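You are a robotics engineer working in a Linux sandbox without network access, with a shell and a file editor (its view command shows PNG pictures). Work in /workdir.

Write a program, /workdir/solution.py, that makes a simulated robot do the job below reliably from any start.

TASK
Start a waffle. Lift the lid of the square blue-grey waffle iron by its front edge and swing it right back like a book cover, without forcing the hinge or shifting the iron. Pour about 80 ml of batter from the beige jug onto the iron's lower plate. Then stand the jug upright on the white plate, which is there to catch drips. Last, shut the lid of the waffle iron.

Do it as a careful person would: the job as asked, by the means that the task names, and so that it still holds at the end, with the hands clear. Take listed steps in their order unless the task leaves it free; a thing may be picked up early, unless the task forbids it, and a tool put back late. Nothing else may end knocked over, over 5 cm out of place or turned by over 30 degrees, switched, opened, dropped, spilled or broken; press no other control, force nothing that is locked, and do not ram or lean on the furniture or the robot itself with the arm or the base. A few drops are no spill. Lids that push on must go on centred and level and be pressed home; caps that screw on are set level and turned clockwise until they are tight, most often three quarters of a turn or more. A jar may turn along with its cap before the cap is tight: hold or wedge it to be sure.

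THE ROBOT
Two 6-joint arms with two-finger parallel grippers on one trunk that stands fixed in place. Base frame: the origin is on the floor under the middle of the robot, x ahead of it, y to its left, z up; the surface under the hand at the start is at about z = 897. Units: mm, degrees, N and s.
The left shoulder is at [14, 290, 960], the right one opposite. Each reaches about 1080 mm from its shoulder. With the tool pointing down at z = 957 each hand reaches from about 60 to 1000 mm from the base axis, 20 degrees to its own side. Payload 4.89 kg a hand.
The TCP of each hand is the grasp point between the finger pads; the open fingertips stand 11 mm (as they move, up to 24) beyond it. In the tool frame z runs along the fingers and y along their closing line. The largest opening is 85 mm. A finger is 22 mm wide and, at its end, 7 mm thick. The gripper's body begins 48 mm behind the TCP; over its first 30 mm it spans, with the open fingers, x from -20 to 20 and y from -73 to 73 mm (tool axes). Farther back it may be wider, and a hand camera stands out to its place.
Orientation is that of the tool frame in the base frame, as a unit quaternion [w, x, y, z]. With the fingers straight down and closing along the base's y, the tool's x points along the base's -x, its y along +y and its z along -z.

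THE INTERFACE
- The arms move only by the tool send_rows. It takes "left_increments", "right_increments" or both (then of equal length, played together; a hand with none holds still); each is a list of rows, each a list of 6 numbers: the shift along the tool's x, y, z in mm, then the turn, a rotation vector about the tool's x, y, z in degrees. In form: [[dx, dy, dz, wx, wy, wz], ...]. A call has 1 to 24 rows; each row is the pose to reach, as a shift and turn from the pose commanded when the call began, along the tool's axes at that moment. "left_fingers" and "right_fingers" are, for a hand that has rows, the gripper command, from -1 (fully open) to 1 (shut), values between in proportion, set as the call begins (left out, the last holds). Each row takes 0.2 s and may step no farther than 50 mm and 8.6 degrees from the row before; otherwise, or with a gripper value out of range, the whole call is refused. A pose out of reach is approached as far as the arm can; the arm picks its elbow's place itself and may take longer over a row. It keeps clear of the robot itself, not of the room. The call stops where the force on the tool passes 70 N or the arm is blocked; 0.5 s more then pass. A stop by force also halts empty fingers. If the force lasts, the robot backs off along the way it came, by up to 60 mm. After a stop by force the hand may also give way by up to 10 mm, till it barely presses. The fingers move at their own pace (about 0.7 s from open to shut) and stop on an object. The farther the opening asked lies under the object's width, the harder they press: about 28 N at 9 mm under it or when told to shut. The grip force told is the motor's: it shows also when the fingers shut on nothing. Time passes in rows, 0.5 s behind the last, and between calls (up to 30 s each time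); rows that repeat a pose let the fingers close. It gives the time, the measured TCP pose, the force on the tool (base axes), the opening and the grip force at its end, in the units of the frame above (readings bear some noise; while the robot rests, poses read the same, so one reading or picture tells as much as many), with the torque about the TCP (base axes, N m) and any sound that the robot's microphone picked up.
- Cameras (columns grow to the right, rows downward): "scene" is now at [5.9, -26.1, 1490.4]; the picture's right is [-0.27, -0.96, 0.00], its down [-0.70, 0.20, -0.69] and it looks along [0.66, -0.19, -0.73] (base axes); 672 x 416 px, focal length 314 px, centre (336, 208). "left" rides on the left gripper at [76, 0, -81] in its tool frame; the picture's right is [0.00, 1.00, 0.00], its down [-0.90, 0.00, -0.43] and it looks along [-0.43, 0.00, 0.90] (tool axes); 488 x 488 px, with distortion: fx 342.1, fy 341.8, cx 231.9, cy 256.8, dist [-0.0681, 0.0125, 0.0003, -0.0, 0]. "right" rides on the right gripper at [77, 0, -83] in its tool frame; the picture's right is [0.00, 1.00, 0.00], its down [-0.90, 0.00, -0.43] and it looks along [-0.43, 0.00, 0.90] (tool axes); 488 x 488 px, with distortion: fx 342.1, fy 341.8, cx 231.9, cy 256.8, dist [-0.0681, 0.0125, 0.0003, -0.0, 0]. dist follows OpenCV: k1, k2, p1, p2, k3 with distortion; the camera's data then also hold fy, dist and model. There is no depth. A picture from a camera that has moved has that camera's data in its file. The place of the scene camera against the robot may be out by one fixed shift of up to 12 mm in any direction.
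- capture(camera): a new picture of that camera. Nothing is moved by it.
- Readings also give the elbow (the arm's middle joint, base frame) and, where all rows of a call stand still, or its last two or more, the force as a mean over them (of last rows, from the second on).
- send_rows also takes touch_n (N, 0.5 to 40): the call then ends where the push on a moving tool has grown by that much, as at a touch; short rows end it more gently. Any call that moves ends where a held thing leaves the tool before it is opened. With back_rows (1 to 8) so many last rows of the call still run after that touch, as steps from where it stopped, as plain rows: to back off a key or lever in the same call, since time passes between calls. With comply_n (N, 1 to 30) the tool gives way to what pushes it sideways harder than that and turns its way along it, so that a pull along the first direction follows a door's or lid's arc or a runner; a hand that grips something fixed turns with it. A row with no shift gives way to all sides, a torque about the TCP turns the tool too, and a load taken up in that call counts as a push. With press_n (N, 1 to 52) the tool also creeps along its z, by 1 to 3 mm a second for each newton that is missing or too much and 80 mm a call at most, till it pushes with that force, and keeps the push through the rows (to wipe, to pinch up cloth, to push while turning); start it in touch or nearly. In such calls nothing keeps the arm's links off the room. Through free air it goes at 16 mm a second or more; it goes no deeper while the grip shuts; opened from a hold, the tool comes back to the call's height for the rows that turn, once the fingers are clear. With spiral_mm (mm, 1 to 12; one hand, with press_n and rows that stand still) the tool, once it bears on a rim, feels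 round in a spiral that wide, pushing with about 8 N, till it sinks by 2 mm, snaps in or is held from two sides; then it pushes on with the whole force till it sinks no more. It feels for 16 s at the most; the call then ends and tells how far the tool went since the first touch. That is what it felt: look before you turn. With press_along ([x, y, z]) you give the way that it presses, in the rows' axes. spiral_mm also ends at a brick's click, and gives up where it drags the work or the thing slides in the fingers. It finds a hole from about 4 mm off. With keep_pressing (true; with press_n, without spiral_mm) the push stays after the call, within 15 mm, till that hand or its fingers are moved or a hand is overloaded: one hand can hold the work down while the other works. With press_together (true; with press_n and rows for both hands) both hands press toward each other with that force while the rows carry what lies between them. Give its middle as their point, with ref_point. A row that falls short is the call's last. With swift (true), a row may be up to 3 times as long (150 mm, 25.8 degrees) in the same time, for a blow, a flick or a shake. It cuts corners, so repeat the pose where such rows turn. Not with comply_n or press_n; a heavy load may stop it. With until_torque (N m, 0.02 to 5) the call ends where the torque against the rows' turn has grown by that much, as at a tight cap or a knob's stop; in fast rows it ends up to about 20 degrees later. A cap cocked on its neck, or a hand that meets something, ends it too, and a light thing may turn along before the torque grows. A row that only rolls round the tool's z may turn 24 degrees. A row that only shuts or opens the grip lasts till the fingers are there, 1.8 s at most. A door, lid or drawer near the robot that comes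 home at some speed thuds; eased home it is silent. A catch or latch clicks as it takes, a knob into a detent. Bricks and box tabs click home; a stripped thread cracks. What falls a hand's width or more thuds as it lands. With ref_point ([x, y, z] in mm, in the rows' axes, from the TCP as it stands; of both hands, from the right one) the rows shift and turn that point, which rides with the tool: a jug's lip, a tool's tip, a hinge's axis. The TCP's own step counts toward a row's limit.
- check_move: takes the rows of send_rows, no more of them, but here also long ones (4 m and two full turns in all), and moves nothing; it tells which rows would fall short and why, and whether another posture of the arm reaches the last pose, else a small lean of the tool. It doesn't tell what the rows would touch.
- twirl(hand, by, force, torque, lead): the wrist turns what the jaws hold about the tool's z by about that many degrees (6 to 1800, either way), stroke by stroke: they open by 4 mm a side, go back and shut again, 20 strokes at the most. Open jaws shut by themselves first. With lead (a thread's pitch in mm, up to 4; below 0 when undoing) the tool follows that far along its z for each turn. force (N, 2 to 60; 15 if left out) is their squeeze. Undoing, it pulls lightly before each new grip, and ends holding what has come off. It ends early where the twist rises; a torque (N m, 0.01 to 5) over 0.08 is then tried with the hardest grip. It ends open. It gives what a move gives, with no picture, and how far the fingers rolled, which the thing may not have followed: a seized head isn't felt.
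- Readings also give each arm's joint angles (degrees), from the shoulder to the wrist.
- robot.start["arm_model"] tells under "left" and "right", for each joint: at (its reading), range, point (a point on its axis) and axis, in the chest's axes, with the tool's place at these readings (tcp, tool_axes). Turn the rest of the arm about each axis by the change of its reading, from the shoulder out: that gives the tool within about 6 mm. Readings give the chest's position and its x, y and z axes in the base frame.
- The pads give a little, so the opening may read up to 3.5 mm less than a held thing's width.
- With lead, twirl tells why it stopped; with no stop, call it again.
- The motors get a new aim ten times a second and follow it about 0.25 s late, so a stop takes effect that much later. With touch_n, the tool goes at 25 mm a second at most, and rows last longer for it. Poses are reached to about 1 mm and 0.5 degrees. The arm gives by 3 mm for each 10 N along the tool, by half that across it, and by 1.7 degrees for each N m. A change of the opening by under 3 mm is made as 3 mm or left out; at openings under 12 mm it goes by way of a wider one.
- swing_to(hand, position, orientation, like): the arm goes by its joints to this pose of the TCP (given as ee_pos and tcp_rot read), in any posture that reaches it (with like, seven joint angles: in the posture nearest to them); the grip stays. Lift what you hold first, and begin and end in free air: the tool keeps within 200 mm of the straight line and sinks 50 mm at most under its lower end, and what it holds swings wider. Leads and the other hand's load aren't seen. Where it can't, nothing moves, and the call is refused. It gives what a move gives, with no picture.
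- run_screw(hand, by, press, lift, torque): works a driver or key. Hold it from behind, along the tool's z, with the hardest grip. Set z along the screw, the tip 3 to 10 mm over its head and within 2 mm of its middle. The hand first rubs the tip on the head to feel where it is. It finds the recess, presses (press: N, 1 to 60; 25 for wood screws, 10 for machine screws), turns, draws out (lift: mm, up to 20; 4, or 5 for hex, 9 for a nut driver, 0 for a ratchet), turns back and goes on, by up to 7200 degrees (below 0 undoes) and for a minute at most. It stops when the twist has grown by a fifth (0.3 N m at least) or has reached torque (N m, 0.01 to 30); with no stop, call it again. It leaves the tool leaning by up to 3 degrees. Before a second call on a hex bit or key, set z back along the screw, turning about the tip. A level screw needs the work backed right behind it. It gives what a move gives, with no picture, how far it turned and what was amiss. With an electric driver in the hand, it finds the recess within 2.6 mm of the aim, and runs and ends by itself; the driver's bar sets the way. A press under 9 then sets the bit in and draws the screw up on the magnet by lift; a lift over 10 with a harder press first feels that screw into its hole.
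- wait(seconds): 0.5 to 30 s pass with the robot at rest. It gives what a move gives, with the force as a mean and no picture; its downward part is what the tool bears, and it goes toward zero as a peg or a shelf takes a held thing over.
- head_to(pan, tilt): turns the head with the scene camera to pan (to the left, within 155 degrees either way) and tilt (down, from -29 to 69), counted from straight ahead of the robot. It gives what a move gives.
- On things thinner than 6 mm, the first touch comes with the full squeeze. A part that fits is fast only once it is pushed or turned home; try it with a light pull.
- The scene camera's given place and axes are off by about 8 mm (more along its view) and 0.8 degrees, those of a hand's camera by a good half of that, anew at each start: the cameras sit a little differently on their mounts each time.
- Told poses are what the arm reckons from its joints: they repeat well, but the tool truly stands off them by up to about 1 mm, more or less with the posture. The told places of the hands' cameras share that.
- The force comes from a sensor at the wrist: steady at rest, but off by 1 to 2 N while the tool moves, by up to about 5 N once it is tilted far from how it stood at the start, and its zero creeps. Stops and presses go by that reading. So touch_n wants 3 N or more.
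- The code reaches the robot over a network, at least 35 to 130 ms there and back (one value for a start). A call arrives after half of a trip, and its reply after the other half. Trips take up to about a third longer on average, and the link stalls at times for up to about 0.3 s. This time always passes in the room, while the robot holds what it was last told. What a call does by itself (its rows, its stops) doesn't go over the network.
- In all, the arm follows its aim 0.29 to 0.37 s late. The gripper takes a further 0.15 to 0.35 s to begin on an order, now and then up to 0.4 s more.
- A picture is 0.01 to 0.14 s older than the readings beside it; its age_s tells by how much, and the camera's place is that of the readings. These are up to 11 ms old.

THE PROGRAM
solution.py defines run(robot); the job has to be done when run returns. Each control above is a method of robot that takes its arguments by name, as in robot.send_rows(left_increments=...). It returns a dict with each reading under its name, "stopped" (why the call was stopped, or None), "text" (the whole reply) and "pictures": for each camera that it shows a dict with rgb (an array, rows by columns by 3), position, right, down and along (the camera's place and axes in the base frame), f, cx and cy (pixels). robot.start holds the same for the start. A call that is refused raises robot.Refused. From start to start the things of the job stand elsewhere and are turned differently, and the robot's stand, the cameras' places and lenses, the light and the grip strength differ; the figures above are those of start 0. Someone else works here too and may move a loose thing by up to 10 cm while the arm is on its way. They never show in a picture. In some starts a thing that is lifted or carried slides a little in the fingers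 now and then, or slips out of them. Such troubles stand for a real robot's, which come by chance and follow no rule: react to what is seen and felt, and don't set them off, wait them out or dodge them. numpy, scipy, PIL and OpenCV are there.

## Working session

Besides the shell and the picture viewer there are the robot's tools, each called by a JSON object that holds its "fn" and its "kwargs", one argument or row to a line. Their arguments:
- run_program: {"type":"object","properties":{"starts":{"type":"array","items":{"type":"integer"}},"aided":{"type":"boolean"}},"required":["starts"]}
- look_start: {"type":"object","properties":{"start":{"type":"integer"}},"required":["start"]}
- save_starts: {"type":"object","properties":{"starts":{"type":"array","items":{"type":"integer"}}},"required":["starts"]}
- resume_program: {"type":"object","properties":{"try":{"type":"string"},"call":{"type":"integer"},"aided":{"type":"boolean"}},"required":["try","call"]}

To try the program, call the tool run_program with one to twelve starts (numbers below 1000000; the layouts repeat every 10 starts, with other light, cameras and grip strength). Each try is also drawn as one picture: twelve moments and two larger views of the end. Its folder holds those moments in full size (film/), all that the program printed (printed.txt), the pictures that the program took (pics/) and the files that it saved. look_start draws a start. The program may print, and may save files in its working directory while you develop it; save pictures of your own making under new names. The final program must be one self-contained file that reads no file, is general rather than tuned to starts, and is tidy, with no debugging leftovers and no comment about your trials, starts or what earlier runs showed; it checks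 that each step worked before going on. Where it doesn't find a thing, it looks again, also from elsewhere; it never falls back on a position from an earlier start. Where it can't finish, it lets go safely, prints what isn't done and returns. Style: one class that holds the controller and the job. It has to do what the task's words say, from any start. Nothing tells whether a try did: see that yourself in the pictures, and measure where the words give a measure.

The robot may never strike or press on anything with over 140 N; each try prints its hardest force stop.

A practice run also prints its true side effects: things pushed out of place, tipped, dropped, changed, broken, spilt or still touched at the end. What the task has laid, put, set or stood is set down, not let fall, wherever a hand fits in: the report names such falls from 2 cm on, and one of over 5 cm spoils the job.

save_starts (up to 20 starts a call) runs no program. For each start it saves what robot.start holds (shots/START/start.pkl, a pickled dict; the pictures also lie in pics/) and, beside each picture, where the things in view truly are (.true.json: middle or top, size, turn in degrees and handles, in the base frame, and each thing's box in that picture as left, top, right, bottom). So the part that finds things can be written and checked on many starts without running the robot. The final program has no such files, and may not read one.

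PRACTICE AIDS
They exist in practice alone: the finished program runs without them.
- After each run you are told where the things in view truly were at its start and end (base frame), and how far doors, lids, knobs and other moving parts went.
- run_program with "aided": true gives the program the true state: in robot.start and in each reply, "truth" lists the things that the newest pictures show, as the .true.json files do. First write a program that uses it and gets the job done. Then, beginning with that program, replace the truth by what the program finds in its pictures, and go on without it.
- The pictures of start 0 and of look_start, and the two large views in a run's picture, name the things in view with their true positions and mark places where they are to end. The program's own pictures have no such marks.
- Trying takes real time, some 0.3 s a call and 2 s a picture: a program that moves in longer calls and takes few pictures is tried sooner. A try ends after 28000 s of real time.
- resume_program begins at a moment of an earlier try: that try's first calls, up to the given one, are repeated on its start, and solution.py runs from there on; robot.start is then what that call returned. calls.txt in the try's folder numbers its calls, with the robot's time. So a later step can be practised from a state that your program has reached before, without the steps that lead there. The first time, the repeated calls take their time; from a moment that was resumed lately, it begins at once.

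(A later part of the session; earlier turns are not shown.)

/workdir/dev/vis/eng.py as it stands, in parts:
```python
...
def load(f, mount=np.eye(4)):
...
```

```bash
cd /workdir; cat dev/fake.py; cat dev/mk.py; cat dev/pk.py; cat dev/vis/off.py; cat dev/vis/s8.py
```

```text
"""kinematic dry run of the planner on saved and random layouts"""
import sys,json,pickle,time,os
exec(''.join(open('/workdir/dev/'+f).read() for f in ('p1_head.py','p2_motion.py','p3_engine.py','p3_vision.py','p4_job.py')))
def quat(T):
    q=Rotation.from_matrix(T[:3,:3]).as_quat(); return [q[3],*q[:3]]
class Fake:
    def __init__(s,n):
        s.start=pickle.load(open(f'/workdir/shots/{n%20}/start.pkl','rb')); s.start.pop('pictures')
        th={}
        for c in ['scene','left','right']:
            for t in json.load(open(f'/workdir/shots/{n%20}/pics/000_{c}.true.json'))['things']: th[t['name']]=t
        l=th['waffle iron lid']; j=th['batter jug']; R=turn(Z,j['yaw'])
        s.true={'iron':on_counter(l['pivot'][0]-100,l['pivot'][1]),'plate':on_counter(*th['side plate']['centre'][:2]),'jug':pose(np.array(j['centre'])-R@[-21,0,60],R)}
        if n>=20:
            rng=np.random.default_rng(n)
            while True:
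                I=s.true['iron'][:2,3]; big=n>=1000
                J=I+(rng.uniform(-275,-170),rng.uniform(-420,-60) if big else rng.uniform(-330,-100)); P=I+(rng.uniform(-265,-215),rng.uniform(-30,150) if big else rng.uniform(40,150))
                T=on_counter(*J,rng.uniform(-180,180)); h=apply(T,[(-90,0,0)])[0][:2]
                inside=lambda p,m:(p[0]>I[0]-125-m and abs(p[1]-I[1])<100+m) or (p[0]>I[0]-109-m and p[1]<I[1]-240+m)
                if np.linalg.norm(J-P)>175 and np.linalg.norm(h-P)>120 and not inside(J,60) and not inside(h,15): break
            s.true['jug']=T; s.true['plate']=on_counter(*P)
        s.st=dict(s.start); s.calls=0
    def send_rows(s,**k):
        s.calls+=1
        for h in HANDS:
            if h+'_increments' in k:
                rows=np.array(k[h+'_increments']); w,x,y,z=s.st[h+'_tcp_rot']
                T=pose(s.st[h+'_ee_pos'],Rotation.from_quat([x,y,z,w]).as_matrix())
                P=[T]+[T@pose(r[:3],Rotation.from_rotvec(np.radians(r[3:])).as_matrix()) for r in rows]
                for a,b in zip(P,P[1:]):
                    g=gap(a,b); assert g[0]<=50 and g[1]<=8.6,g
                s.st[h+'_ee_pos']=P[-1][:3,3]; s.st[h+'_tcp_rot']=quat(P[-1]); s.st['t']+=0.2*len(rows)+0.5
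                if h+'_fingers' in k: s.st[h+'_grip_width']=max(13,(1-k[h+'_fingers'])*42.5)
                s.st[h+'_mean force']=[0,0,0]
        s.st['stopped']='touch' if k.get('touch_n')==4.5 else None
        return dict(s.st)
    def swing_to(s,hand,position,orientation,like):
        s.st[hand+'_ee_pos']=position; s.st[hand+'_tcp_rot']=orientation; s.st[hand+'_joint angles']=like; s.st['t']+=5; return dict(s.st)
    def head_to(s,**k): return dict(s.st)
    def wait(s,seconds): s.st['t']+=seconds; return dict(s.st)
    class Refused(Exception): pass
class Dry(WaffleJob):
    levels=None
    def look(s,c): return SimpleNamespace(frame=np.eye(4))
    def fit(s,view,thing,guess,extra=0.0,**k):
        if thing=='batter':
            s.levels=s.levels or [42,35,30]; return 1,guess,s.levels.pop(0)
        if thing=='iron': return 1,s.robot.true['iron'],s.lid_angle
        if thing=='plate': return 1,s.robot.true['plate'],0
        if thing=='body' and 'jug' not in s.at: return 1,s.robot.true['jug'],0
        return 1,guess,extra
    def note(s,*a): pass
    dbg_arc=dbg_pour=dbg_land=dbg_oblique=note
    def plan_lid(s):
        r=super().plan_lid(); s.log.append(f'lid {r[0][0]} {r[1]}'); return r
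    def plan_jug(s,jug):
        r=super().plan_jug(jug)
        if jug is s.at['jug'] and r[1]: s.log.append(f"jug {r[0]:.0f} {r[1][0]} {round(heading(r[2][:3,2]))} az {round(heading((jug@r[2])[:3,2]))}")
        return r
    def turn_jug(s,hand,path):
        super().turn_jug(hand,path); s.at['jug']=path[-1]@np.linalg.inv(path[0])@s.at['jug']; s.log.append(f'TURN {hand[0]} {3*len(path)-3}')
    def seen_grip(s): return s.grip
    def plan_gauging(s):
        r=super().plan_gauging(); s.log.append(f"gauge {np.linalg.norm((r[0]@np.linalg.inv(s.grip)-s.at['plate'])[:2,3]):.0f} {round(heading(r[0][:3,2]))}"); return r
def dry(n):
    global print
    t=time.time(); f=Fake(n); d=Dry(f); d.log=[]; out=[]; import builtins; print=lambda *a:out.append(' '.join(map(str,a)))
    try: d.run()
    except RuntimeError as e: d.log.append(f'FAIL {e}')
    d.log+=['FAIL '+o for o in out if 'not done' in o.lower()]
    builtins.print(n,(f.true['jug']-f.true['iron'])[:2,3].round(),round(heading(f.true['jug'][:3,0])),(f.true['plate']-f.true['iron'])[:2,3].round(),' | '.join(d.log),f.calls,round(f.st['t']),round(time.time()-t,1),flush=True)
if __name__=='__main__':
    for n in range(int(sys.argv[1]),int(sys.argv[2])): dry(n)
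"""mk.py pkl body.py : builds solution.py that restores the state saved in a pkl and runs body(job)"""
import sys,pickle,subprocess,numpy as np
d=pickle.load(open(sys.argv[1],'rb'))
def r(v):
    if isinstance(v,np.ndarray): return 'np.array(%r)'%v.tolist()
    if isinstance(v,dict): return '{'+','.join('%r:%s'%(k,r(x)) for k,x in v.items())+'}'
    return repr(v)
subprocess.run(['dev/build.sh','p5_debug.py'])
open('solution.py','a').write(open(sys.argv[2]).read()+f'''

def run(robot):
    np.set_printoptions(precision=1, suppress=True, linewidth=200)
    job = Debug(robot)
    job.mount, job.at, job.holder, job.grip, job.lid_angle = {r(d['mount'])}, {r(d['at'])}, {r(d['holder'])}, {r(d['grip'])}, {float(d['lid'])}
    job.room = job.at.get('iron')
    body(job)
''')
import sys,pickle,cv2,numpy as np
# usage: pk.py cols scale files...   (! = rotate 180)
cols=int(sys.argv[1]); sc=float(sys.argv[2]); ims=[]
for f in sys.argv[3:]:
    rot=f.endswith('!'); f=f.rstrip('!')
    d=pickle.load(open(f,'rb')); i=d['pic']['rgb'][...,::-1]
    if rot: i=i[::-1,::-1]
    i=cv2.resize(np.ascontiguousarray(i),None,fx=sc,fy=sc,interpolation=cv2.INTER_CUBIC if sc>1 else cv2.INTER_AREA)
    cv2.putText(i,f[5:-4],(3,12),0,0.4,(0,255,255),1); ims.append(i)
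H=max(i.shape[0] for i in ims);W=max(i.shape[1] for i in ims)
M=np.zeros(((len(ims)+cols-1)//cols*H,cols*W,3),np.uint8)
for k,i in enumerate(ims): M[k//cols*H:k//cols*H+i.shape[0],k%cols*W:k%cols*W+i.shape[1]]=i
cv2.imwrite('/workdir/dev/v.png',M)
"""offline harness: the real class on saved pictures"""
import sys,pickle,glob,json,time,os
src=''.join(open('/workdir/dev/'+f).read() for f in ('p1_head.py','p2_motion.py','p3_engine.py','p3_vision.py','p4_job.py') if os.path.exists('/workdir/dev/'+f))
exec(src)
class Rob:
    def capture(s,camera): return {'pictures':{camera:s.pic}}
def quat(T):
    q=Rotation.from_matrix(T[:3,:3]).as_quat(); return [q[3],*q[:3]]
def state_of(d):
    st={'t':0}
    for h in HANDS:
        st[h+'_ee_pos']=d['tool'][h][:3,3]; st[h+'_tcp_rot']=quat(d['tool'][h]); st[h+'_grip_width']=d['width'][h]
        st[h+'_joint angles']=[0,0,0,0,0,d.get('sign',{}).get(h,1),0]
    return st
def job_for(f,job=None):
    d=pickle.load(open(f,'rb')); r=Rob(); r.pic=d['pic']; r.start=state_of(d)
    if job is None: job=WaffleJob(r)
    job.robot=r; job.state=r.start; job.aim={h:job.tool(h) for h in HANDS}; job.d=d
    return job
def job_for_shot(n):
    st=pickle.load(open(f'/workdir/shots/{n}/start.pkl','rb')); r=Rob(); r.pic=st['pictures']['scene']; r.start=st
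    job=WaffleJob(r); job.d={'truth':json.load(open(f'/workdir/shots/{n}/pics/000_scene.true.json'))['things'],'cam':'scene'}
    return job
def truth(d):
    F={}; t={x['name']:x for x in d['truth'] or []}
    if 'waffle iron lid' in t:
        l=t['waffle iron lid']; F['iron']=on_counter(l['pivot'][0]-100,l['pivot'][1]); F['lid']=l['now']
    if 'side plate' in t: F['plate']=on_counter(*t['side plate']['centre'][:2])
    if 'batter jug' in t:
        j=t['batter jug']; R=turn(Z,j['yaw'])@turn(Y,j['tilt']); F['jug']=pose(np.array(j['centre'])-R@[-21,0,60],R)
    return F
def err(T,T0):
    return np.r_[T[:3,3]-T0[:3,3],(heading(T[:3,0])-heading(T0[:3,0])+180)%360-180]
def draw(job,view,parts,thing='jug',sc=2,gamma=.7):
    im=cv2.resize((255*(job.robot.pic['rgb'][...,::-1]/255.)**gamma).astype(np.uint8),None,fx=sc,fy=sc,interpolation=cv2.INTER_CUBIC)
    if parts:
        points,pixels,normals,shades,seen=job.contour(view,parts); seen=seen&~job.hidden(view,points,thing,parts)
        for (u,v),s in zip(pixels[seen],shades[seen]):
            cv2.circle(im,(int(((u+.5)*sc-.5)*16),int(((v+.5)*sc-.5)*16)),20,{0:(255,0,255),1:(0,0,255),-1:(255,128,0)}[int(s)],-1,cv2.LINE_AA,4)
    return im
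def sheet(ims,cols):
    H=max(i.shape[0] for i in ims);W=max(i.shape[1] for i in ims); M=np.zeros(((len(ims)+cols-1)//cols*H,cols*W,3),np.uint8)
    for k,i in enumerate(ims): M[k//cols*H:k//cols*H+i.shape[0],k%cols*W:k%cols*W+i.shape[1]]=i
    cv2.imwrite('/workdir/dev/v.png',M)
np.set_printoptions(precision=2,suppress=True,linewidth=200)
exec(open('/workdir/dev/vis/off.py').read())
ims=[]
for f in sys.argv[1:]:
    job=job_for(f); d=job.d; job.mount=d.get('mount',job.mount); job.at=d['at']; job.holder=d['holder']; job.grip=d['grip']; job.lid_angle=d['lid']
    view=job.look(d['cam']); t=time.time(); F=truth(d).get('jug')
    out=[]
    for thing in ('jug','handle'):
        s,J,_=job.fit(view,thing,job.frame('jug')@swung(JUG_BAR,Y,25),pivot=(-75,0,95),tries=5,x=(12,2),z=(8,2),y=3,ry=(34,2),rx=2,rz=2)
        g=np.linalg.inv(J)@job.tool(job.holder)
        out.append(f'{thing} {s:.2f} err {(apply(J,[(-21,0,60)])-apply(F,[(-21,0,60)]))[0].round(1)} tilt {lean(J):.1f}/{lean(F):.0f} tcp {g[:3,3].round(1)}')
        if thing=='jug': ims.append(draw(job,view,job.parts('jug',J)))
    print(f[-28:],*out,round(time.time()-t,1))
sheet(ims[:4],2)
```

```bash
cd /workdir; cat runs/018_start3/printed.txt | cut -c1-220; echo; cat runs/018_start0/printed.txt | cut -c1-200 | head -130
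```

```text
17 inspect iron 0.69 -0.07 err [ 0.4 -1.   0.3] yaw -0.3 lid true -0.0
17 done: find the iron, the jug and the plate
   lid plan ('left', (35, 0, 1, 0))
24 confirm iron 0.6 -0.09 err [ 0.5 -0.3  0.2] yaw -0.1 lid true -0.0
72 confirm iron 0.63 96.75 err [-1.3 -0.3  0.2] yaw -0.1 lid true 95.8
   lid force 6.4
72 done: open the lid
85 inspect jug 0.67 0.59 err [ 0.7 -0.4  0. ] yaw 0.1 tilt 0.0 true 0
   jug plan 5 left (80, 'azimuth', -22)
100 confirm jug 0.59 0 err [ 1.3 -0.3  0.8] yaw 0.5 tilt 0.0 true 0
112 watch grip 0.42 0 err [ 1.5  0.6 -0. ] yaw 0.0 tilt 0.9 true 2 | grip [ 2.2 -2.5  1. ] [ 1.2  0.4 -9.7] w 12.3
128 level 0.77 [0.49, 39.99, 0.92] err [-1.2 -0.4  0.1] yaw -0.9 tilt 0.9 true 2 | grip [-0.1 -1.   1.1] [ 1.3  1.  -9.1] w 12.3
144 watch grip 0.56 0 err [ 2.4 -1.9 -1.3] yaw -1.4 tilt 0.7 true 2 | grip [-0.4 -5.   2.1] [ 0.8  0.5 -8.6] w 12.3
153    SLID width 13.6 -> 12.1 None
The jug shifted in the fingers.
154 watch grip 0.67 0 err [ 0.4  0.7 -0.2] yaw -1.0 tilt 41.9 true 42 | grip [ 1.8 -2.9  0.5] [ 1.4  2.1 -8.4] w 12.1
   landed stopped in row 16 (left hand): the force on the tool changed by as much as was asked; the commanded pose now lies on the row's line, as far along as the tool got [0.5 0.5 0.7]
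188 inspect jug 0.63 0.6 err [0.6 0.8 0.3] yaw -0.4 tilt 0.0 true 0
   jug plan 32 left (90, 'azimuth', -17)
199 confirm jug 0.63 0 err [1.5 0.2 0.6] yaw -0.4 tilt 0.0 true 0
210    SLID width 14.1 -> 18.5 None
The jug shifted in the fingers.
211 watch grip 0.35 0 err [-2.7  3.3  7.7] yaw -17.3 tilt 39.4 true 45 | grip [-4.1  0.9 -6.7] [ -0.3 -39.5  -0.1] w 18.5
214 watch grip 0.27 0 err [ -6.2 -11.6  -1.1] yaw -17.1 tilt 24.5 true 45 | grip [-11.2  -0.6   6.8] [  0.2 -24.7  -0.2] w 18.5
216 watch grip 0.28 0 err [ -4.4 -12.2  -3.5] yaw -17.4 tilt 26.4 true 45 | grip [-13.8  -2.1   5.9] [ -0.2 -26.7   0.1] w 18.5
219 watch grip 0.33 0 err [ -6.9 -15.6   9.6] yaw -17.1 tilt 22.8 true 45 | grip [-9.2 -0.3 -3.6] [  0.3 -23.1  -0.2] w 18.5
222 watch grip 0.27 0 err [ -6.  -11.5   2. ] yaw -17.2 tilt 30.3 true 45 | grip [-14.4  -0.8  -1.6] [  0.  -30.7  -0.1] w 18.5
Stopped, as the jug does not stay put in the fingers. Not done: pour the batter; stand the jug on the plate; shut the lid.
223    SLID width 18.5 -> 18.5 None
The jug shifted in the fingers.
224 watch grip 0.26 0 err [ -4.5 -18.3  10.2] yaw -17.6 tilt 20.3 true 45 | grip [-9.1 -3.1 -1.5] [ -0.7 -20.6   0.2] w 18.5
227 watch grip 0.25 0 err [ -6.8 -11.6   4. ] yaw -17.1 tilt 29.5 true 45 | grip [-12.7   0.2  -3.7] [ -0.  -29.9  -0.2] w 18.5
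230 watch grip 0.2 0 err [ -5.4 -16.    8.9] yaw -17.3 tilt 20.5 true 45 | grip [-8.2 -1.9 -0.5] [ -0.  -20.9   0. ] w 18.5
232 watch grip 0.24 0 err [-10.1 -30.2  17. ] yaw -17.3 tilt 5.3 true 45 | grip [-9.7 -1.7  2.9] [-0.3 -5.6 -0. ] w 18.5
235 watch grip 0.23 0 err [ -7.1 -14.6   9.6] yaw -16.9 tilt 20.9 true 45 | grip [-7.5 -0.3 -1. ] [  0.4 -21.3  -0.3] w 18.5
Not done: taking the hands away (the jug does not stay put in the fingers).

19 inspect iron 0.61 -0.11 err [-0.7  0.5 -0.4] yaw 0.6 lid true -0.0
19 done: find the iron, the jug and the plate
   lid plan ('left', (35, 0, 1, 0))
27 confirm iron 0.53 -0.28 err [-0.4  1.2 -0.2] yaw 0.5 lid true -0.0
79 confirm iron 0.77 97.58 err [-1.2 -0.8 -0.2] yaw 0.5 lid true 97.3
   lid force 6.4
79 done: open the lid
90 inspect jug 0.67 0.37 err [0.2 0.6 0. ] yaw -0.4 tilt 0.0 true 0
   jug plan 34 right (90, 'azimuth', -10)
104 confirm jug 0.63 0 err [ 0.7 -1.6  1.6] yaw -0.9 tilt 0.0 true 0
115 watch grip 0.68 0 err [-1.6  0.   1.5] yaw -0.8 tilt 2.0 true 1 | grip [ 0.7  1.  -1.4] [ 1.  -1.8 -0.3] w 13.3
131 level 0.62 [0.78, 36.26, 1.11] err [-0.6  0.7 -1.2] yaw 0.3 tilt 1.1 true 1 | grip [1.7 0.8 1.8] [-0.  -0.9 -1.3] w 13.3
141 watch grip 0.64 0 err [-0.5 -0.   2.2] yaw 0.3 tilt 1.0 true 1 | grip [ 1.5  1.  -1.8] [-0.5 -0.8 -1.4] w 13.3
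145    SLID width 13.3 -> 12.0 None
The jug shifted in the fingers.
146 watch grip 0.63 0 err [-0.2 -0.5  1.8] yaw 0.1 tilt 2.6 true 3 | grip [ 2.5  0.8 -1.3] [-0.3  1.6 -1.2] w 12.0
   landed stopped in row 15 (right hand): the force on the tool changed by as much as was asked; the commanded pose now lies on the row's line, as far along as the tool got [-0.   0.3  2.3]
177 inspect jug 0.68 0.62 err [-0.9 -0.2 -0.4] yaw 0.1 tilt 0.0 true 0
   jug plan 35 right (90, 'azimuth', 46)
190 confirm jug 0.49 0 err [-1.7 -3.6  1. ] yaw -6.6 tilt 0.0 true 0
201 watch grip 0.67 0 err [-3.8 -4.5  2.4] yaw -5.7 tilt 1.5 true 0 | grip [ 1.4  1.5 -1.4] [-0.8  0.5 -1. ] w 12.7
214 level 0.6 [0.77, 36.34, 0.2] err [-0.5  0.5 -0.4] yaw 0.3 tilt 0.2 true 0 | grip [2.2 0.6 1.3] [ 0.1 -0.1 -7. ] w 12.7
224 watch grip 0.63 0 err [0.4 0.2 2.7] yaw 0.3 tilt 0.3 true 0 | grip [ 1.8  0.1 -1.5] [-0.1  0.3 -7.1] w 12.7
232 watch grip 0.68 0 err [1.2 0.7 1. ] yaw 0.4 tilt 42.5 true 42 | grip [ 2.7 -0.3 -0.8] [-0.2  2.1 -6.7] w 11.7
   onset 54.64 tilt 57.97
247 watch grip 0.67 0 err [0.8 0.6 0.8] yaw 1.3 tilt 56.2 true 55 | grip [ 3.  -0.6 -1. ] [ 0.2  1.7 -7. ] w 11.7
250    SLID width 12.7 -> 11.2 None
The jug shifted in the fingers.
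251 watch grip 0.6 0 err [ 0.3  2.5 -7.3] yaw -0.6 tilt 32.7 true 30 | grip [0.5 3.8 5.7] [ 0.6  0.4 -7.3] w 11.2
   landed stopped in row 21 (right hand): the force on the tool changed by as much as was asked; the commanded pose now lies on the row's line, as far along as the tool got [-0.  -0.  -4.9]
286 inspect jug 0.57 0.4 err [-0.4  0.7 -0.4] yaw -0.2 tilt 0.0 true 0
   jug plan 35 right (90, 'azimuth', 39)
299 confirm jug 0.61 0 err [-2.2 -3.5  1. ] yaw -7.8 tilt 0.0 true 0
310 watch grip 0.6 0 err [-4.6 -4.9  2. ] yaw -6.9 tilt 0.8 true 0 | grip [ 0.7  1.3 -1.4] [-0.7  0.2 -0.8] w 12.7
325 level 0.62 [0.76, 36.38, 0.15] err [-0.8  0.9 -0.6] yaw 0.0 tilt 0.1 true 0 | grip [ 2.2 -0.7  1.4] [-0.3 -0.2 -8. ] w 12.7
335 watch grip 0.58 0 err [-0.4 -0.3  2.3] yaw 0.8 tilt 0.5 true 0 | grip [ 2.1 -0.  -1.2] [-0.6  0.2 -8.8] w 12.7
343 watch grip 0.64 0 err [ 2.1  0.8 -0.7] yaw 0.4 tilt 42.4 true 41 | grip [ 1.7 -2.1  0.4] [-1.1  1.8 -7.9] w 11.7
   onset 54.63 tilt 57.96
358 watch grip 0.65 0 err [1.8 0.5 0.3] yaw 1.5 tilt 55.7 true 55 | grip [ 2.9 -1.8 -0.4] [-0.9  2.1 -7.9] w 11.7
375 level 0.55 [0.79, 35.87, 2.69] err [-3.8 -1.4 -0.5] yaw 9.7 tilt 2.7 true 3 | grip [ 5.4 11.   0.9] [ -1.6   1.9 -16.5] w 11.7
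385 watch grip 0.5 0 err [-12.1   6.8   2.7] yaw 9.7 tilt 4.9 true 3 | grip [18.5 10.8 -1.7] [ -2.1   4.2 -16.4] w 11.7
385    SLID width 12.7 -> 11.7 None
The jug shifted in the fingers.
386 watch grip 0.5 0 err [-12.6   6.7   2.5] yaw 9.5 tilt 4.1 true 3 | grip [18.3 10.8 -1.8] [ -1.4   3.5 -16.3] w 11.7
   landed stopped in row 13 (right hand): the force on the tool changed by as much as was asked; the commanded pose now lies on the row's line, as far along as the tool got [ 0.2 -0.   3. ]
415 inspect jug 0.66 0.55 err [-0.5  0.6 -0.4] yaw 0.1 tilt 0.0 true 0
   jug plan 15 right (80, 'azimuth', 58)
426 confirm jug 0.6 0 err [ 1.1 -0.2  1.7] yaw -1.1 tilt 0.0 true 0
438 watch grip 0.6 0 err [-1.2 -0.8 -2.3] yaw -1.1 tilt 2.0 true 0 | grip [ 0.3 -0.8  1.3] [  2.   -2.3 -10. ] w 12.7
450 level 0.61 [0.62, 36.99, 0.94] err [-0.4  0.2 -0.3] yaw 0.2 tilt 0.9 true 1 | grip [ 1.7 -1.4  1.2] [  1.3  -0.8 -11. ] w 13.3
464 watch grip 0.56 0 err [-6.  -2.7 -2.2] yaw 0.6 tilt 2.6 true 1 | grip [5.  2.7 1.7] [  3.   -1.7 -11.3] w 13.3
473 watch grip 0.63 0 err [-1.3  3.6 -3.9] yaw -0.3 tilt 42.9 true 43 | grip [ 0.6 -2.   6.6] [  0.8   0.2 -10.9] w 12.7
   onset 54.34 tilt 57.82
487 watch grip 0.66 0 err [ 0.4 -0.7  1.2] yaw 0.3 tilt 57.7 true 57 | grip [ 1.3 -2.1 -1.3] [  1.7  -0.3 -10.8] w 12.7
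505 level 0.61 [0.59, 37.23, 2.71] err [-0.3  0.1 -0.7] yaw 0.5 tilt 2.7 true 4 | grip [ 3.2 -0.9  0.9] [  0.5   1.8 -10.5] w 11.7
520 watch grip 0.55 0 err [0.  0.7 1.3] yaw 0.4 tilt 3.6 true 4 | grip [ 3.5 -1.5 -0.5] [ -0.    2.5 -10.4] w 11.7
   poured -6 of 207; excess 3.59
529 watch grip 0.63 0 err [1.7 0.3 0.6] yaw 1.2 tilt 43.6 true 43 | grip [ 2.6 -2.9 -0.5] [  0.6   2.2 -10.1] w 11.7
   onset 54.23 tilt 59.27
543 watch grip 0.65 0 err [1.4 0.8 0.9] yaw 1.3 tilt 58.6 true 58 | grip [ 3.2 -2.9 -0.2] [  0.3   2.5 -10.4] w 11.7
561 level 0.61 [0.6, 36.47, 0.83] err [-1.   0.1 -1.1] yaw -0.1 tilt 0.8 true 1 | grip [4.8 3.3 1.1] [-0.3  2.3 -8.8] w 11.7
576 watch grip 0.64 0 err [0.6 0.6 1.7] yaw 0.3 tilt 2.1 true 1 | grip [ 4.9  3.6 -0.8] [-1.1  3.2 -9.1] w 11.7
   poured -1 of 207; excess 4.68
584 watch grip 0.63 0 err [0.7 0.1 1.1] yaw -0.3 tilt 44.2 true 44 | grip [ 3.5  2.7 -0.7] [-0.4  2.4 -8.8] w 11.7
598    SLID width 12.7 -> 11.7 None
The jug shifted in the fingers.
599 watch grip 0.6 0 err [1.5 0.  1.7] yaw -0.6 tilt 35.6 true 36 | grip [ 4.4  3.1 -0.8] [-1.   3.2 -9. ] w 11.7
   landed stopped in row 14 (right hand): the force on the tool changed by as much as was asked; the commanded pose now lies on the row's line, as far along as the tool got [-0.4 -0.2  2.3]
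632 inspect jug 0.54 0.35 err [-2.7 -1.7 -0.4] yaw 7.4 tilt 0.0 true 0
   jug plan 35 right (90, 'azimuth', 48)
645 confirm jug 0.56 0 err [ 0.  -0.5  1.4] yaw -2.0 tilt 0.0 true 0
656 watch grip 0.67 0 err [-0.9 -1.4  1.7] yaw -1.7 tilt 1.2 true 1 | grip [-0.1 -1.1 -1.1] [-0.2 -1.4  0.1] w 13.3
663    SLID width 13.3 -> 12.0 None
The jug shifted in the fingers.
664 watch grip 0.61 0 err [-1.9 -1.4  1.6] yaw -1.6 tilt 1.3 true 2 | grip [ 2.4 -0.  -1.5] [ 0.2  1.1 -0.7] w 12.0
   landed stopped in row 15 (right hand): the force on the tool changed by as much as was asked; the commanded pose now lies on the row's line, as far along as the tool got [ 0.5 -0.   2. ]
695 inspect jug 0.66 0.57 err [-0.9  0.1 -0.4] yaw 0.5 tilt 0.0 true 0
   jug plan 35 right (90, 'azimuth', 47)
708 confirm jug 0.67 0 err [ 0.8 -0.7  1.6] yaw -0.2 tilt 0.0 true 0
719 watch grip 0.65 0 err [-1.4 -2.3  0.1] yaw -2.6 tilt 1.9 true 3 | grip [ 2.5  2.6 -0.1] [ 0.8  1.4 -0.4] w 11.7
732 level 0.54 [0.58, 34.6, 2.23] err [-0.2 -0.7 -0.5] yaw 0.9 tilt 2.2 true 3 | grip [4.3 5.4 1. ] [-1.2  2.2 -4.1] w 11.7
747 watch grip 0.65 0 err [-3.1 -1.3  0.3] yaw 1.0 tilt 2.4 true 3 | grip [6.7 7.  0.5] [-0.3  2.5 -4.1] w 11.7
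755    SLID width 12.7 -> 11.2 None
The jug shifted in the fingers.
756 watch grip 0.58 0 err [-5.4  3.  -3.1] yaw 1.6 tilt 44.9 true 44 | grip [5.9 6.3 6.9] [-0.5  2.7 -4.1] w 11.2
   landed stopped in row 21 (right hand): the force on the tool changed by as much as was asked; the commanded pose now lies on the row's line, as far along as the tool got [ 0.2  0.3 -5.6]
792 inspect jug 0.6 0.5 err [-0.8  0.5 -0.4] yaw 0.3 tilt 0.0 true 0
   jug plan 35 right (90, 'azimuth', 53)
806 confirm jug 0.64 0 err [0.6 0.2 1.4] yaw -0.5 tilt 0.0 true 0
817 watch grip 0.5 0 err [ 0.4 -1.1 -0.4] yaw -1.3 tilt 0.7 true 3 | grip [ 1.  -0.5 -1.1] [ 0.4 -0.3 -0.2] w 11.7
830 level 0.59 [0.6, 34.3, 2.22] err [ 1.1  2.5 -0.8] yaw -7.9 tilt 2.2 true 3 | grip [ 4.6 -7.7  0.7] [-1.1  2.1  6.6] w 11.7
845 watch grip 0.38 0 err [ 4.4 -1.9  9.5] yaw -8.5 tilt 1.9 true 3 | grip [-1.  -7.4 -9.5] [-0.3  2.   7.3] w 11.7
853    SLID width 12.7 -> 11.2 None
The jug shifted in the fingers.
854 watch grip 0.38 0 err [  3.7   2.7 -10.1] yaw -13.6 tilt 45.3 true 45 | grip [-4.2 -7.7  6.7] [-0.9  2.2  6.7] w 11.2
857 watch grip 0.36 0 err [ 3.1  2.7 -9.7] yaw -13.6 tilt 45.4 true 45 | grip [-3.9 -7.8  6.8] [-0.9  2.2  6.7] w 11.2
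861 watch grip 0.29 0 err [ 7.7 -5.5 -1.4] yaw -13.2 tilt 45.1 true 45 | grip [-4.1 -5.6 -5.3] [-0.5  2.5  6.5] w 11.2
864 watch grip 0.36 0 err [ 8.8 -4.5 -2.2] yaw -13.5 tilt 45.7 true 45 | grip [-5.1 -6.7 -5.5] [-1.   1.9  6.6] w 11.2
867 watch grip 0.31 0 err [ 3.9  1.  -8.2] yaw -13.6 tilt 45.4 true 45 | grip [-4.  -7.3  4.1] [-0.9  2.2  6.7] w 11.2
Stopped, as the jug does not stay put in the fingers. Not done: pour the batter; stand the jug on the plate; shut the lid.
869    SLID width 11.2 -> 11.2 None
The jug shifted in the fingers.
870 watch grip 0.37 0 err [ 3.   2.1 -9.7] yaw -13.6 tilt 45.4 true 45 | grip [-4.  -7.3  6.3] [-1.   2.2  6.6] w 11.2
872 watch grip 0.24 0 err [ 8.7 -4.6 -2.3] yaw -13.4 tilt 44.9 true 45 | grip [-4.5 -6.3 -5.2] [-0.9  2.7  6.4] w 11.2
875 watch grip 0.37 0 err [  2.8   2.7 -10. ] yaw -13.5 tilt 45.6 true 45 | grip [-4.1 -7.2  6.5] [-0.9  2.   6.6] w 11.2
878 watch grip 0.27 0 err [ 9.3 -3.  -1.5] yaw -13.8 tilt 45.9 true 45 | grip [-4.4 -7.7 -5.6] [-1.2  1.7  6.7] w 11.2
880 watch grip 0.31 0 err [ 8.9 -2.8 -1.9] yaw -13.7 tilt 45.7 true 45 | grip [-3.7 -8.  -4.5] [-1.1  1.9  6.7] w 11.2
Not done: taking the hands away (the jug does not stay put in the fingers).
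```

```bash
cd /workdir; ls runs/018_start3 | head -80; head -c 3000 runs/018_start3/calls.txt
```

```text
01_calibrate.pkl
02_calibrate.pkl
03_overviews.pkl
04_inspect_iron.pkl
05_confirm_lid.pkl
06_confirm_lid.pkl
07_inspect_jug.pkl
08_confirm_jug.pkl
09_seen_grip.pkl
10_read_level.pkl
11_dbg_oblique.pkl
12_dbg_oblique.pkl
13_seen_grip.pkl
14_seen_grip.pkl
15_inspect_jug.pkl
16_confirm_jug.pkl
17_seen_grip.pkl
18_seen_grip.pkl
19_seen_grip.pkl
20_seen_grip.pkl
21_seen_grip.pkl
22_seen_grip.pkl
23_seen_grip.pkl
24_seen_grip.pkl
25_seen_grip.pkl
26_seen_grip.pkl
calls.txt
film
film.png
pics
printed.txt
solution.py
1 3.5 s send_rows
2 3.5 s capture
3 7.8 s send_rows
4 7.8 s capture
5 9.2 s head_to
6 9.3 s capture
7 16.7 s send_rows
8 16.7 s capture
9 23.6 s send_rows
10 23.7 s capture
11 25.1 s send_rows
12 27.6 s send_rows
13 28.6 s wait
14 30.5 s send_rows
15 32.6 s send_rows
16 34.7 s send_rows
17 36.8 s send_rows
18 38.9 s send_rows
19 41.0 s send_rows
20 43.0 s send_rows
21 45.1 s send_rows
22 47.2 s send_rows
23 49.3 s send_rows
24 51.4 s send_rows
25 53.5 s send_rows
26 55.6 s send_rows
27 57.7 s send_rows
28 59.8 s send_rows
29 61.9 s send_rows
30 64.0 s send_rows
31 68.2 s send_rows
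32 69.9 s send_rows
33 72.2 s send_rows
34 72.2 s capture
35 78.0 s send_rows
36 80.1 s send_rows
37 85.0 s send_rows
38 85.0 s capture
39 90.5 s send_rows
40 91.6 s send_rows
41 95.1 s swing_to
42 100.4 s send_rows
43 100.6 s capture
44 102.1 s send_rows
45 105.2 s send_rows
46 107.1 s send_rows
47 109.0 s send_rows
48 111.8 s send_rows
49 111.9 s capture
50 115.3 s send_rows
51 118.4 s send_rows
52 124.0 s send_rows
53 125.7 s send_rows
54 127.7 s wait
55 127.7 s capture
56 130.2 s send_rows
57 131.3 s wait
58 131.3 s capture
59 132.8 s send_rows
60 134.5 s send_rows
61 135.6 s wait
62 135.6 s capture
63 137.2 s send_rows
64 142.7 s send_rows
65 144.4 s send_rows
66 144.4 s capture
67 148.0 s send_rows
68 149.5 s send_rows
69 152.6 s send_rows
70 153.7 s wait
71 153.7 s capture
72 157.5 s send_rows
73 159.0 s send_rows
74 162.6 s send_rows
75 165.7 s send_rows
76 166.6 s send_rows
77 169.4 s send_rows
78 173.1 s send_rows
79 174.8 s send_rows
80 176.9 s send_rows
81 182.2 s send_rows
82 187.6 s send_rows
83 187.6 s capture
84 193.5 s send_rows
85 199.0 s send_rows
86 199.1 s capture
87 200.5 s send_rows
88 203.6 s send_rows
89 205.5 s send_rows
90 207.2 s send_rows
91 210.1 s send_rows
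92 211.1 s wait
93 211.2 s capture
94 212.8 s send_rows
95 213.8 s wait
96 213.8 s capture
97 215.4 s send_rows
98 216.4 s wait
99 216.5 s capture
100 218.0 s send_rows
101 219.0 s wait
102 219.1 s capture
103 220.7 s send_rows
104 221.7 s wait
105 221.7 s capture
106 223.2 s send_rows
107 224.3 s wait
108 224.3 s capture
109 225.9 s send_rows
110 226.9 s wait
111 226.9 s capture
112 228.5 s send_rows
113 229.5 s wait
114 229.6 s capture
115 231.1 s send_rows
116 232.1 s wait
117 232.2 s capture
118 233.7 s send_rows
119 234.8 s wait
120 234.8 s capture
121 236.4 s send_rows
```

```bash
cd /workdir; cat > dev/st.py <<'E'
import sys,pickle,glob,numpy as np
np.set_printoptions(precision=2,suppress=True,linewidth=200)
for run in sys.argv[1:]:
    print(run)
    for f in sorted(glob.glob(run+'/*.pkl'),key=lambda f:int(f.split('/')[-1].split('_')[0])):
        d=pickle.load(open(f,'rb')); h=d.get('holder')
        if not h or 'oblique' in f or 'state' not in d: continue
        s=d['state']; j=[t for t in d['truth'] or [] if t['name']=='batter jug']
        print(f.split('/')[-1],h,d['width'][h],s[h+'_gripper_force'],s[h+'_contact_force'],s[h+'_moment'],j[0]['tilt'] if j else '')
E
python3 dev/st.py runs/018_start3 runs/016_start0 runs/017_start0 runs/018_start1 runs/018_start7 runs/016_start9 | head -120; head -30 dev/g[1-5].py | cut -c1-160 | head -150
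```

```text
runs/018_start3
09_seen_grip.pkl left 12.3 26.8 [0.4, 1.3, -6.1] [0.23, -0.13, -0.2] 2
10_read_level.pkl left 12.3 26.9 [1.6, 1.2, -5.7] [0.23, -0.12, -0.26] 2
13_seen_grip.pkl left 12.3 27.1 [1.4, 1.3, -5.3] [0.26, -0.06, -0.26] 2
14_seen_grip.pkl left 12.1 26.5 [0.7, 2.3, -6.6] [-0.06, -0.13, -0.3] 42
17_seen_grip.pkl left 18.5 26.5 [1.3, 2.5, -6.8] [-0.02, -0.17, -0.42] 45
18_seen_grip.pkl left 18.5 26.4 [1.1, 2.1, -6.0] [0.02, -0.06, -0.33] 45
19_seen_grip.pkl left 18.5 26.5 [0.9, 1.7, -6.2] [0.02, -0.09, -0.28] 45
20_seen_grip.pkl left 18.5 27.1 [1.3, 2.2, -6.9] [-0.01, -0.19, -0.37] 45
21_seen_grip.pkl left 18.5 27.4 [1.6, 2.0, -6.4] [0.0, -0.12, -0.35] 45
22_seen_grip.pkl left 18.5 26.3 [1.2, 1.8, -6.4] [0.01, -0.11, -0.3] 45
23_seen_grip.pkl left 18.5 26.9 [1.7, 2.1, -6.2] [0.01, -0.09, -0.37] 45
24_seen_grip.pkl left 18.5 26.8 [1.7, 1.8, -6.3] [0.02, -0.1, -0.32] 45
25_seen_grip.pkl left 18.5 26.4 [1.3, 2.1, -6.5] [-0.01, -0.13, -0.35] 45
26_seen_grip.pkl left 18.5 26.6 [1.2, 1.4, -6.2] [0.02, -0.08, -0.26] 45
runs/016_start0
09_watch_grip.pkl right 13.3 28.3 [-1.6, -2.0, 2.2] [0.01, 0.33, 0.45] 1
10_watch_grip.pkl right 13.3 28.2 [-0.9, -2.0, -3.2] [0.43, 0.18, 0.43] 2
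11_read_level.pkl right 16.9 27.7 [-0.1, 0.7, -3.3] [0.08, 0.32, 0.03] 24
12_read_level.pkl right 16.9 28.0 [-0.5, 0.6, -3.4] [0.1, 0.3, 0.01] 24
13_read_level.pkl right 16.9 28.1 [-0.2, 0.5, -4.0] [0.16, 0.21, 0.04] 24
runs/017_start0
01_watch_grip.pkl right 16.9 28.2 [-0.2, 0.5, -4.1] [0.11, 0.21, 0.02] 32
02_watch_grip.pkl right 16.9 27.6 [-0.3, 0.4, -3.9] [0.1, 0.23, 0.03] 32
runs/018_start1
10_seen_grip.pkl left 13.1 23.5 [-1.8, 0.5, -2.0] [0.27, 0.39, -0.03] 1
11_read_level.pkl left 13.1 23.7 [-2.2, 0.9, -1.3] [0.43, 0.37, 0.01] 1
15_seen_grip.pkl left 13.1 23.3 [-2.0, 1.1, -1.4] [0.42, 0.35, -0.02] 1
16_seen_grip.pkl left 12.9 24.4 [-1.9, 0.9, -1.7] [0.01, 0.52, -0.06] 42
17_seen_grip.pkl left 12.9 23.8 [-2.6, 0.3, -1.6] [-0.11, 0.55, 0.0] 55
18_read_level.pkl left 13.1 24.2 [-2.7, 0.7, -1.7] [0.41, 0.31, 0.07] 0
22_seen_grip.pkl left 13.1 23.3 [-2.5, 0.1, -1.6] [0.41, 0.33, 0.13] 0
23_seen_grip.pkl left 12.9 23.8 [-1.8, 0.7, -2.2] [-0.05, 0.45, -0.07] 42
24_seen_grip.pkl left 12.9 24.1 [-2.0, 1.1, -1.9] [-0.13, 0.51, -0.12] 56
25_read_level.pkl left 12.9 24.1 [-2.3, 1.1, -1.7] [0.4, 0.31, 0.01] 1
29_seen_grip.pkl left 12.9 23.9 [-2.1, 1.1, -1.8] [0.4, 0.3, -0.01] 1
30_seen_grip.pkl left 12.9 23.8 [-2.2, 0.5, -2.2] [-0.05, 0.44, -0.03] 42
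31_seen_grip.pkl left 12.9 23.7 [-1.9, 0.7, -2.1] [-0.15, 0.46, -0.07] 58
32_read_level.pkl left 12.9 24.0 [-2.0, 1.0, -2.3] [0.36, 0.23, 0.0] 0
36_seen_grip.pkl left 12.9 23.8 [-2.2, 0.8, -1.7] [0.38, 0.29, 0.02] 0
37_seen_grip.pkl left 12.9 23.6 [-1.9, 0.5, -2.3] [-0.06, 0.41, -0.05] 42
38_seen_grip.pkl left 12.9 24.0 [-1.7, 0.6, -1.3] [-0.18, 0.49, -0.07] 63
39_read_level.pkl left 12.9 24.0 [-1.9, 0.7, -1.3] [0.35, 0.3, 0.02] 1
43_seen_grip.pkl left 12.9 23.7 [-2.4, 0.8, -1.4] [0.33, 0.28, 0.02] 1
44_inspect_plate.pkl left 12.9 23.5 [-1.7, 0.2, -2.3] [-0.04, 0.4, -0.11] 1
45_seen_grip.pkl left 12.9 24.0 [-1.3, 0.1, -2.2] [-0.05, 0.42, -0.07] 1
46_inspect_plate.pkl left 12.9 23.7 [-1.5, 0.2, -1.8] [-0.08, 0.47, -0.09] 0
47_seen_grip.pkl left 12.9 23.5 [-1.7, 0.0, -2.1] [-0.06, 0.42, -0.08] 0
runs/018_start7
10_seen_grip.pkl left 13.2 23.6 [1.5, 0.1, -6.1] [0.04, 0.39, -0.1] 2
11_read_level.pkl left 13.2 24.2 [1.0, 0.1, -5.9] [-0.07, 0.25, -0.03] 2
14_seen_grip.pkl left 13.7 24.2 [0.9, -0.7, -5.9] [-0.08, 0.23, 0.03] 2
15_seen_grip.pkl left 13.2 23.1 [0.8, 0.1, -5.5] [0.08, 0.05, 0.01] 45
16_seen_grip.pkl left 13.2 24.1 [1.1, -0.7, -5.8] [0.09, -0.04, 0.03] 58
17_read_level.pkl left 13.2 24.5 [0.7, -0.2, -6.1] [-0.1, 0.24, 0.04] 0
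20_seen_grip.pkl left 13.2 23.9 [0.8, -0.3, -5.5] [-0.04, 0.29, 0.04] 0
21_seen_grip.pkl left 13.2 24.5 [0.8, -0.2, -6.6] [-0.04, -0.02, 0.02] 45
22_seen_grip.pkl left 13.2 24.2 [0.5, -0.8, -5.5] [0.09, -0.05, 0.1] 63
23_read_level.pkl left 13.2 23.8 [1.6, -0.8, -5.6] [-0.07, 0.23, -0.03] 0
26_seen_grip.pkl left 13.2 23.9 [0.4, -0.6, -5.4] [-0.05, 0.23, 0.11] 0
27_seen_grip.pkl left 13.2 23.5 [1.1, -1.1, -4.7] [0.15, 0.05, 0.06] 48
28_seen_grip.pkl left 13.2 24.1 [0.7, 0.0, -4.6] [0.18, -0.03, 0.02] 65
29_read_level.pkl left 13.2 24.1 [0.8, -0.1, -5.0] [-0.02, 0.22, 0.02] 0
32_seen_grip.pkl left 13.2 23.9 [1.0, 0.2, -5.3] [-0.07, 0.22, -0.02] 0
33_inspect_plate.pkl left 13.2 23.5 [0.7, -0.6, -4.7] [-0.09, 0.17, 0.07] 0
34_seen_grip.pkl left 13.2 23.8 [0.6, -0.9, -4.8] [-0.09, 0.18, 0.09] 0
runs/016_start9
09_watch_grip.pkl left 13.7 27.1 [-1.1, -4.2, 0.4] [-0.21, 0.22, 0.71] 0
10_watch_grip.pkl left 13.7 26.7 [-0.9, -4.7, -5.4] [0.08, -0.16, 0.71] 3
11_read_level.pkl left 13.7 27.0 [-0.5, -4.7, -4.8] [0.17, -0.04, 0.74] 2
15_watch_grip.pkl left 13.7 26.2 [0.6, -3.8, -3.8] [-0.2, 0.19, 0.52] 52
16_watch_grip.pkl left 13.7 27.3 [0.6, -4.2, -2.6] [-0.28, 0.21, 0.58] 63
17_read_level.pkl left 13.7 26.9 [-0.8, -5.0, -3.7] [0.15, 0.02, 0.78] 0
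21_inspect_plate.pkl left 13.7 26.6 [0.2, -4.9, -3.0] [0.09, 0.29, 0.74] 0
==> dev/g1.py <==
import sys; sys.path.insert(0,'dev')
from base import *
V=lambda f:View(pickle.load(open(f,'rb'))['pic'])
yaw=np.radians(-100); ex=np.array([np.cos(yaw),np.sin(yaw),0]); ey=np.array([-ex[1],ex[0],0])
C=np.array([538,-257,897.])
def grid(im,u0,v0,s,sv=-1):
    im=np.ascontiguousarray(im[...,::-1])
    for k in range(-300,301,10):
        x=int((k-u0)*s); y=int((k-v0)*s*sv)
        col=(0,255,255) if k%50==0 else (120,120,0)
        ov=im.copy()
        cv2.line(ov,(x,0),(x,2000),col,1); cv2.line(ov,(0,y),(2000,y),col,1)
        im=cv2.addWeighted(ov,0.5,im,0.5,0)
        if k%20==0:
            cv2.putText(im,str(k),(x+1,10),0,0.35,(255,255,255),1); cv2.putText(im,str(k),(1,y-1),0,0.35,(255,255,255),1)
    return im
if __name__=='__main__':
    s=4
    a=[grid(V(f'runs/003_start0/jug{i}.pkl').plane(C-90*ex+[0,0,135],ex/s,np.array([0,0,-1])/s,180*s,150*s),-90,135,s) for i in (2,3)]
    b=[grid(V(f).plane(C-90*ex+75*ey+[0,0,120],ex/s,-ey/s,180*s,150*s),-90,75,s) for f in ('runs/002_start0/jugtop.pkl','runs/003_start0/jug0.pkl')]
    cv2.imwrite('dev/v.png',np.vstack([np.hstack(a),np.hstack(b)]))

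==> dev/g2.py <==
import sys; sys.path.insert(0,'dev')
from g1 import *
s=2.5
C=np.array([700,50,0.])
a=[grid(V('runs/002_start0/irontop.pkl').plane(C+[-140,-130,z],np.array([1,0,0])/s,np.array([0,1,0])/s,int(280*s),int(260*s)),-140,-130,s,1) for z in (980,)]
a+=[grid(V('runs/003_start0/iron0.pkl').plane(C+[-140,-130,z],np.array([1,0,0])/s,np.array([0,1,0])/s,int(280*s),int(260*s)),-140,-130,s,1) for z in (980,)]
cv2.imwrite('dev/v.png',np.hstack(a))

==> dev/g3.py <==
import sys; sys.path.insert(0,'dev')
from g1 import *
s=2.3
C=np.array([716,51,0.])
a=[grid(V('runs/007_start0/q40.pkl').plane(C+[-140,-130,z],np.array([1,0,0])/s,np.array([0,1,0])/s,int(280*s),int(260*s)),-140,-130,s,1) for z in (957,)]
a[0]=(255*(a[0]/255.)**0.6).astype(np.uint8)
C=np.array([490,150,0.])
a+=[grid(V('runs/002_start0/irontop.pkl').plane(C+[-140,-130,z],np.array([1,0,0])/s,np.array([0,1,0])/s,int(280*s),int(260*s)),-140,-130,s,1) for z in (918,)]
cv2.imwrite('dev/v.png',np.hstack(a))
v=V('runs/002_start0/head0.pkl'); print(v.pos)
for uv in ((378,226),(372,220),(300,226),(432,225)):
    r=v.ray([uv])[0]; print(uv,[np.round(v.pos+r*(x-v.pos[0])/r[0]) for x in (680,750,1005)])
v=V('runs/002_start0/jugtop.pkl'); r=v.ray([(244,101)])[0]; print('edge',v.pos+r*(897-v.pos[2])/r[2])

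==> dev/g4.py <==
import sys; sys.path.insert(0,'dev')
from base import *
ims=[]
for f in ['011_start9/08_jugpre','011_start8/08_jugpre','011_start6/08_jugpre']:
    d=pickle.load(open(f'runs/{f}.pkl','rb')); V=View(d['pic'])
    p,yaw=jug_true(d); R=turn([0,0,1],yaw)
    s=0.25
    im=V.plane(p+R@[-110,0,140],R[:,0]*s,np.array([0,0,-s]),400,600)[...,::-1].copy()
    for x in range(-110,-10,10):
        j=int((x+110)/s); cv2.line(im,(j,0),(j,600),(255,255,0) if x%50==0 else (160,90,0),1); cv2.putText(im,str(x),(j+1,12),0,0.35,(0,0,255))
    for z in range(0,140,10):
        i=int((140-z)/s); cv2.line(im,(0,i),(400,i),(255,255,0) if z%50==0 else (160,90,0),1); cv2.putText(im,str(z),(1,i-1),0,0.35,(0,0,255))
    ims.append(im)
cv2.imwrite('dev/v.png',np.hstack(ims))

==> dev/g5.py <==
import sys; sys.path.insert(0,'dev')
from base import *
ims=[]
for f in ['011_start9/01_park','011_start8/02_park','011_start6/07_jugtop']:
    d=pickle.load(open(f'runs/{f}.pkl','rb')); V=View(d['pic']); T=d['tool'][d['cam']]
    print(f, (np.linalg.inv(T)@np.r_[V.pos,1]).round(2), (V.R@T[:3,:3]).round(4).tolist(), V.K.tolist(), V.dist, d['width'])
    im=(255*(d['pic']['rgb'][270:488]/255.)**0.5).astype(np.uint8)[...,::-1]
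    im=cv2.resize(im,None,fx=3,fy=3,interpolation=cv2.INTER_CUBIC)
    for s in (1,-1):
        P=np.array([[11,s*42.5,11],[-11,s*42.5,11],[-11,s*42.5,-26],[11,s*42.5,-26],[11,s*49.5,11]])@T[:3,:3].T+T[:3,3]
        for u,v in V.proj(P): cv2.circle(im,(int((u+.5)*3),int((v-270+.5)*3)),2,(0,0,255),-1)
    ims.append(im[:480])
cv2.imwrite('dev/v.png',np.vstack(ims))
```

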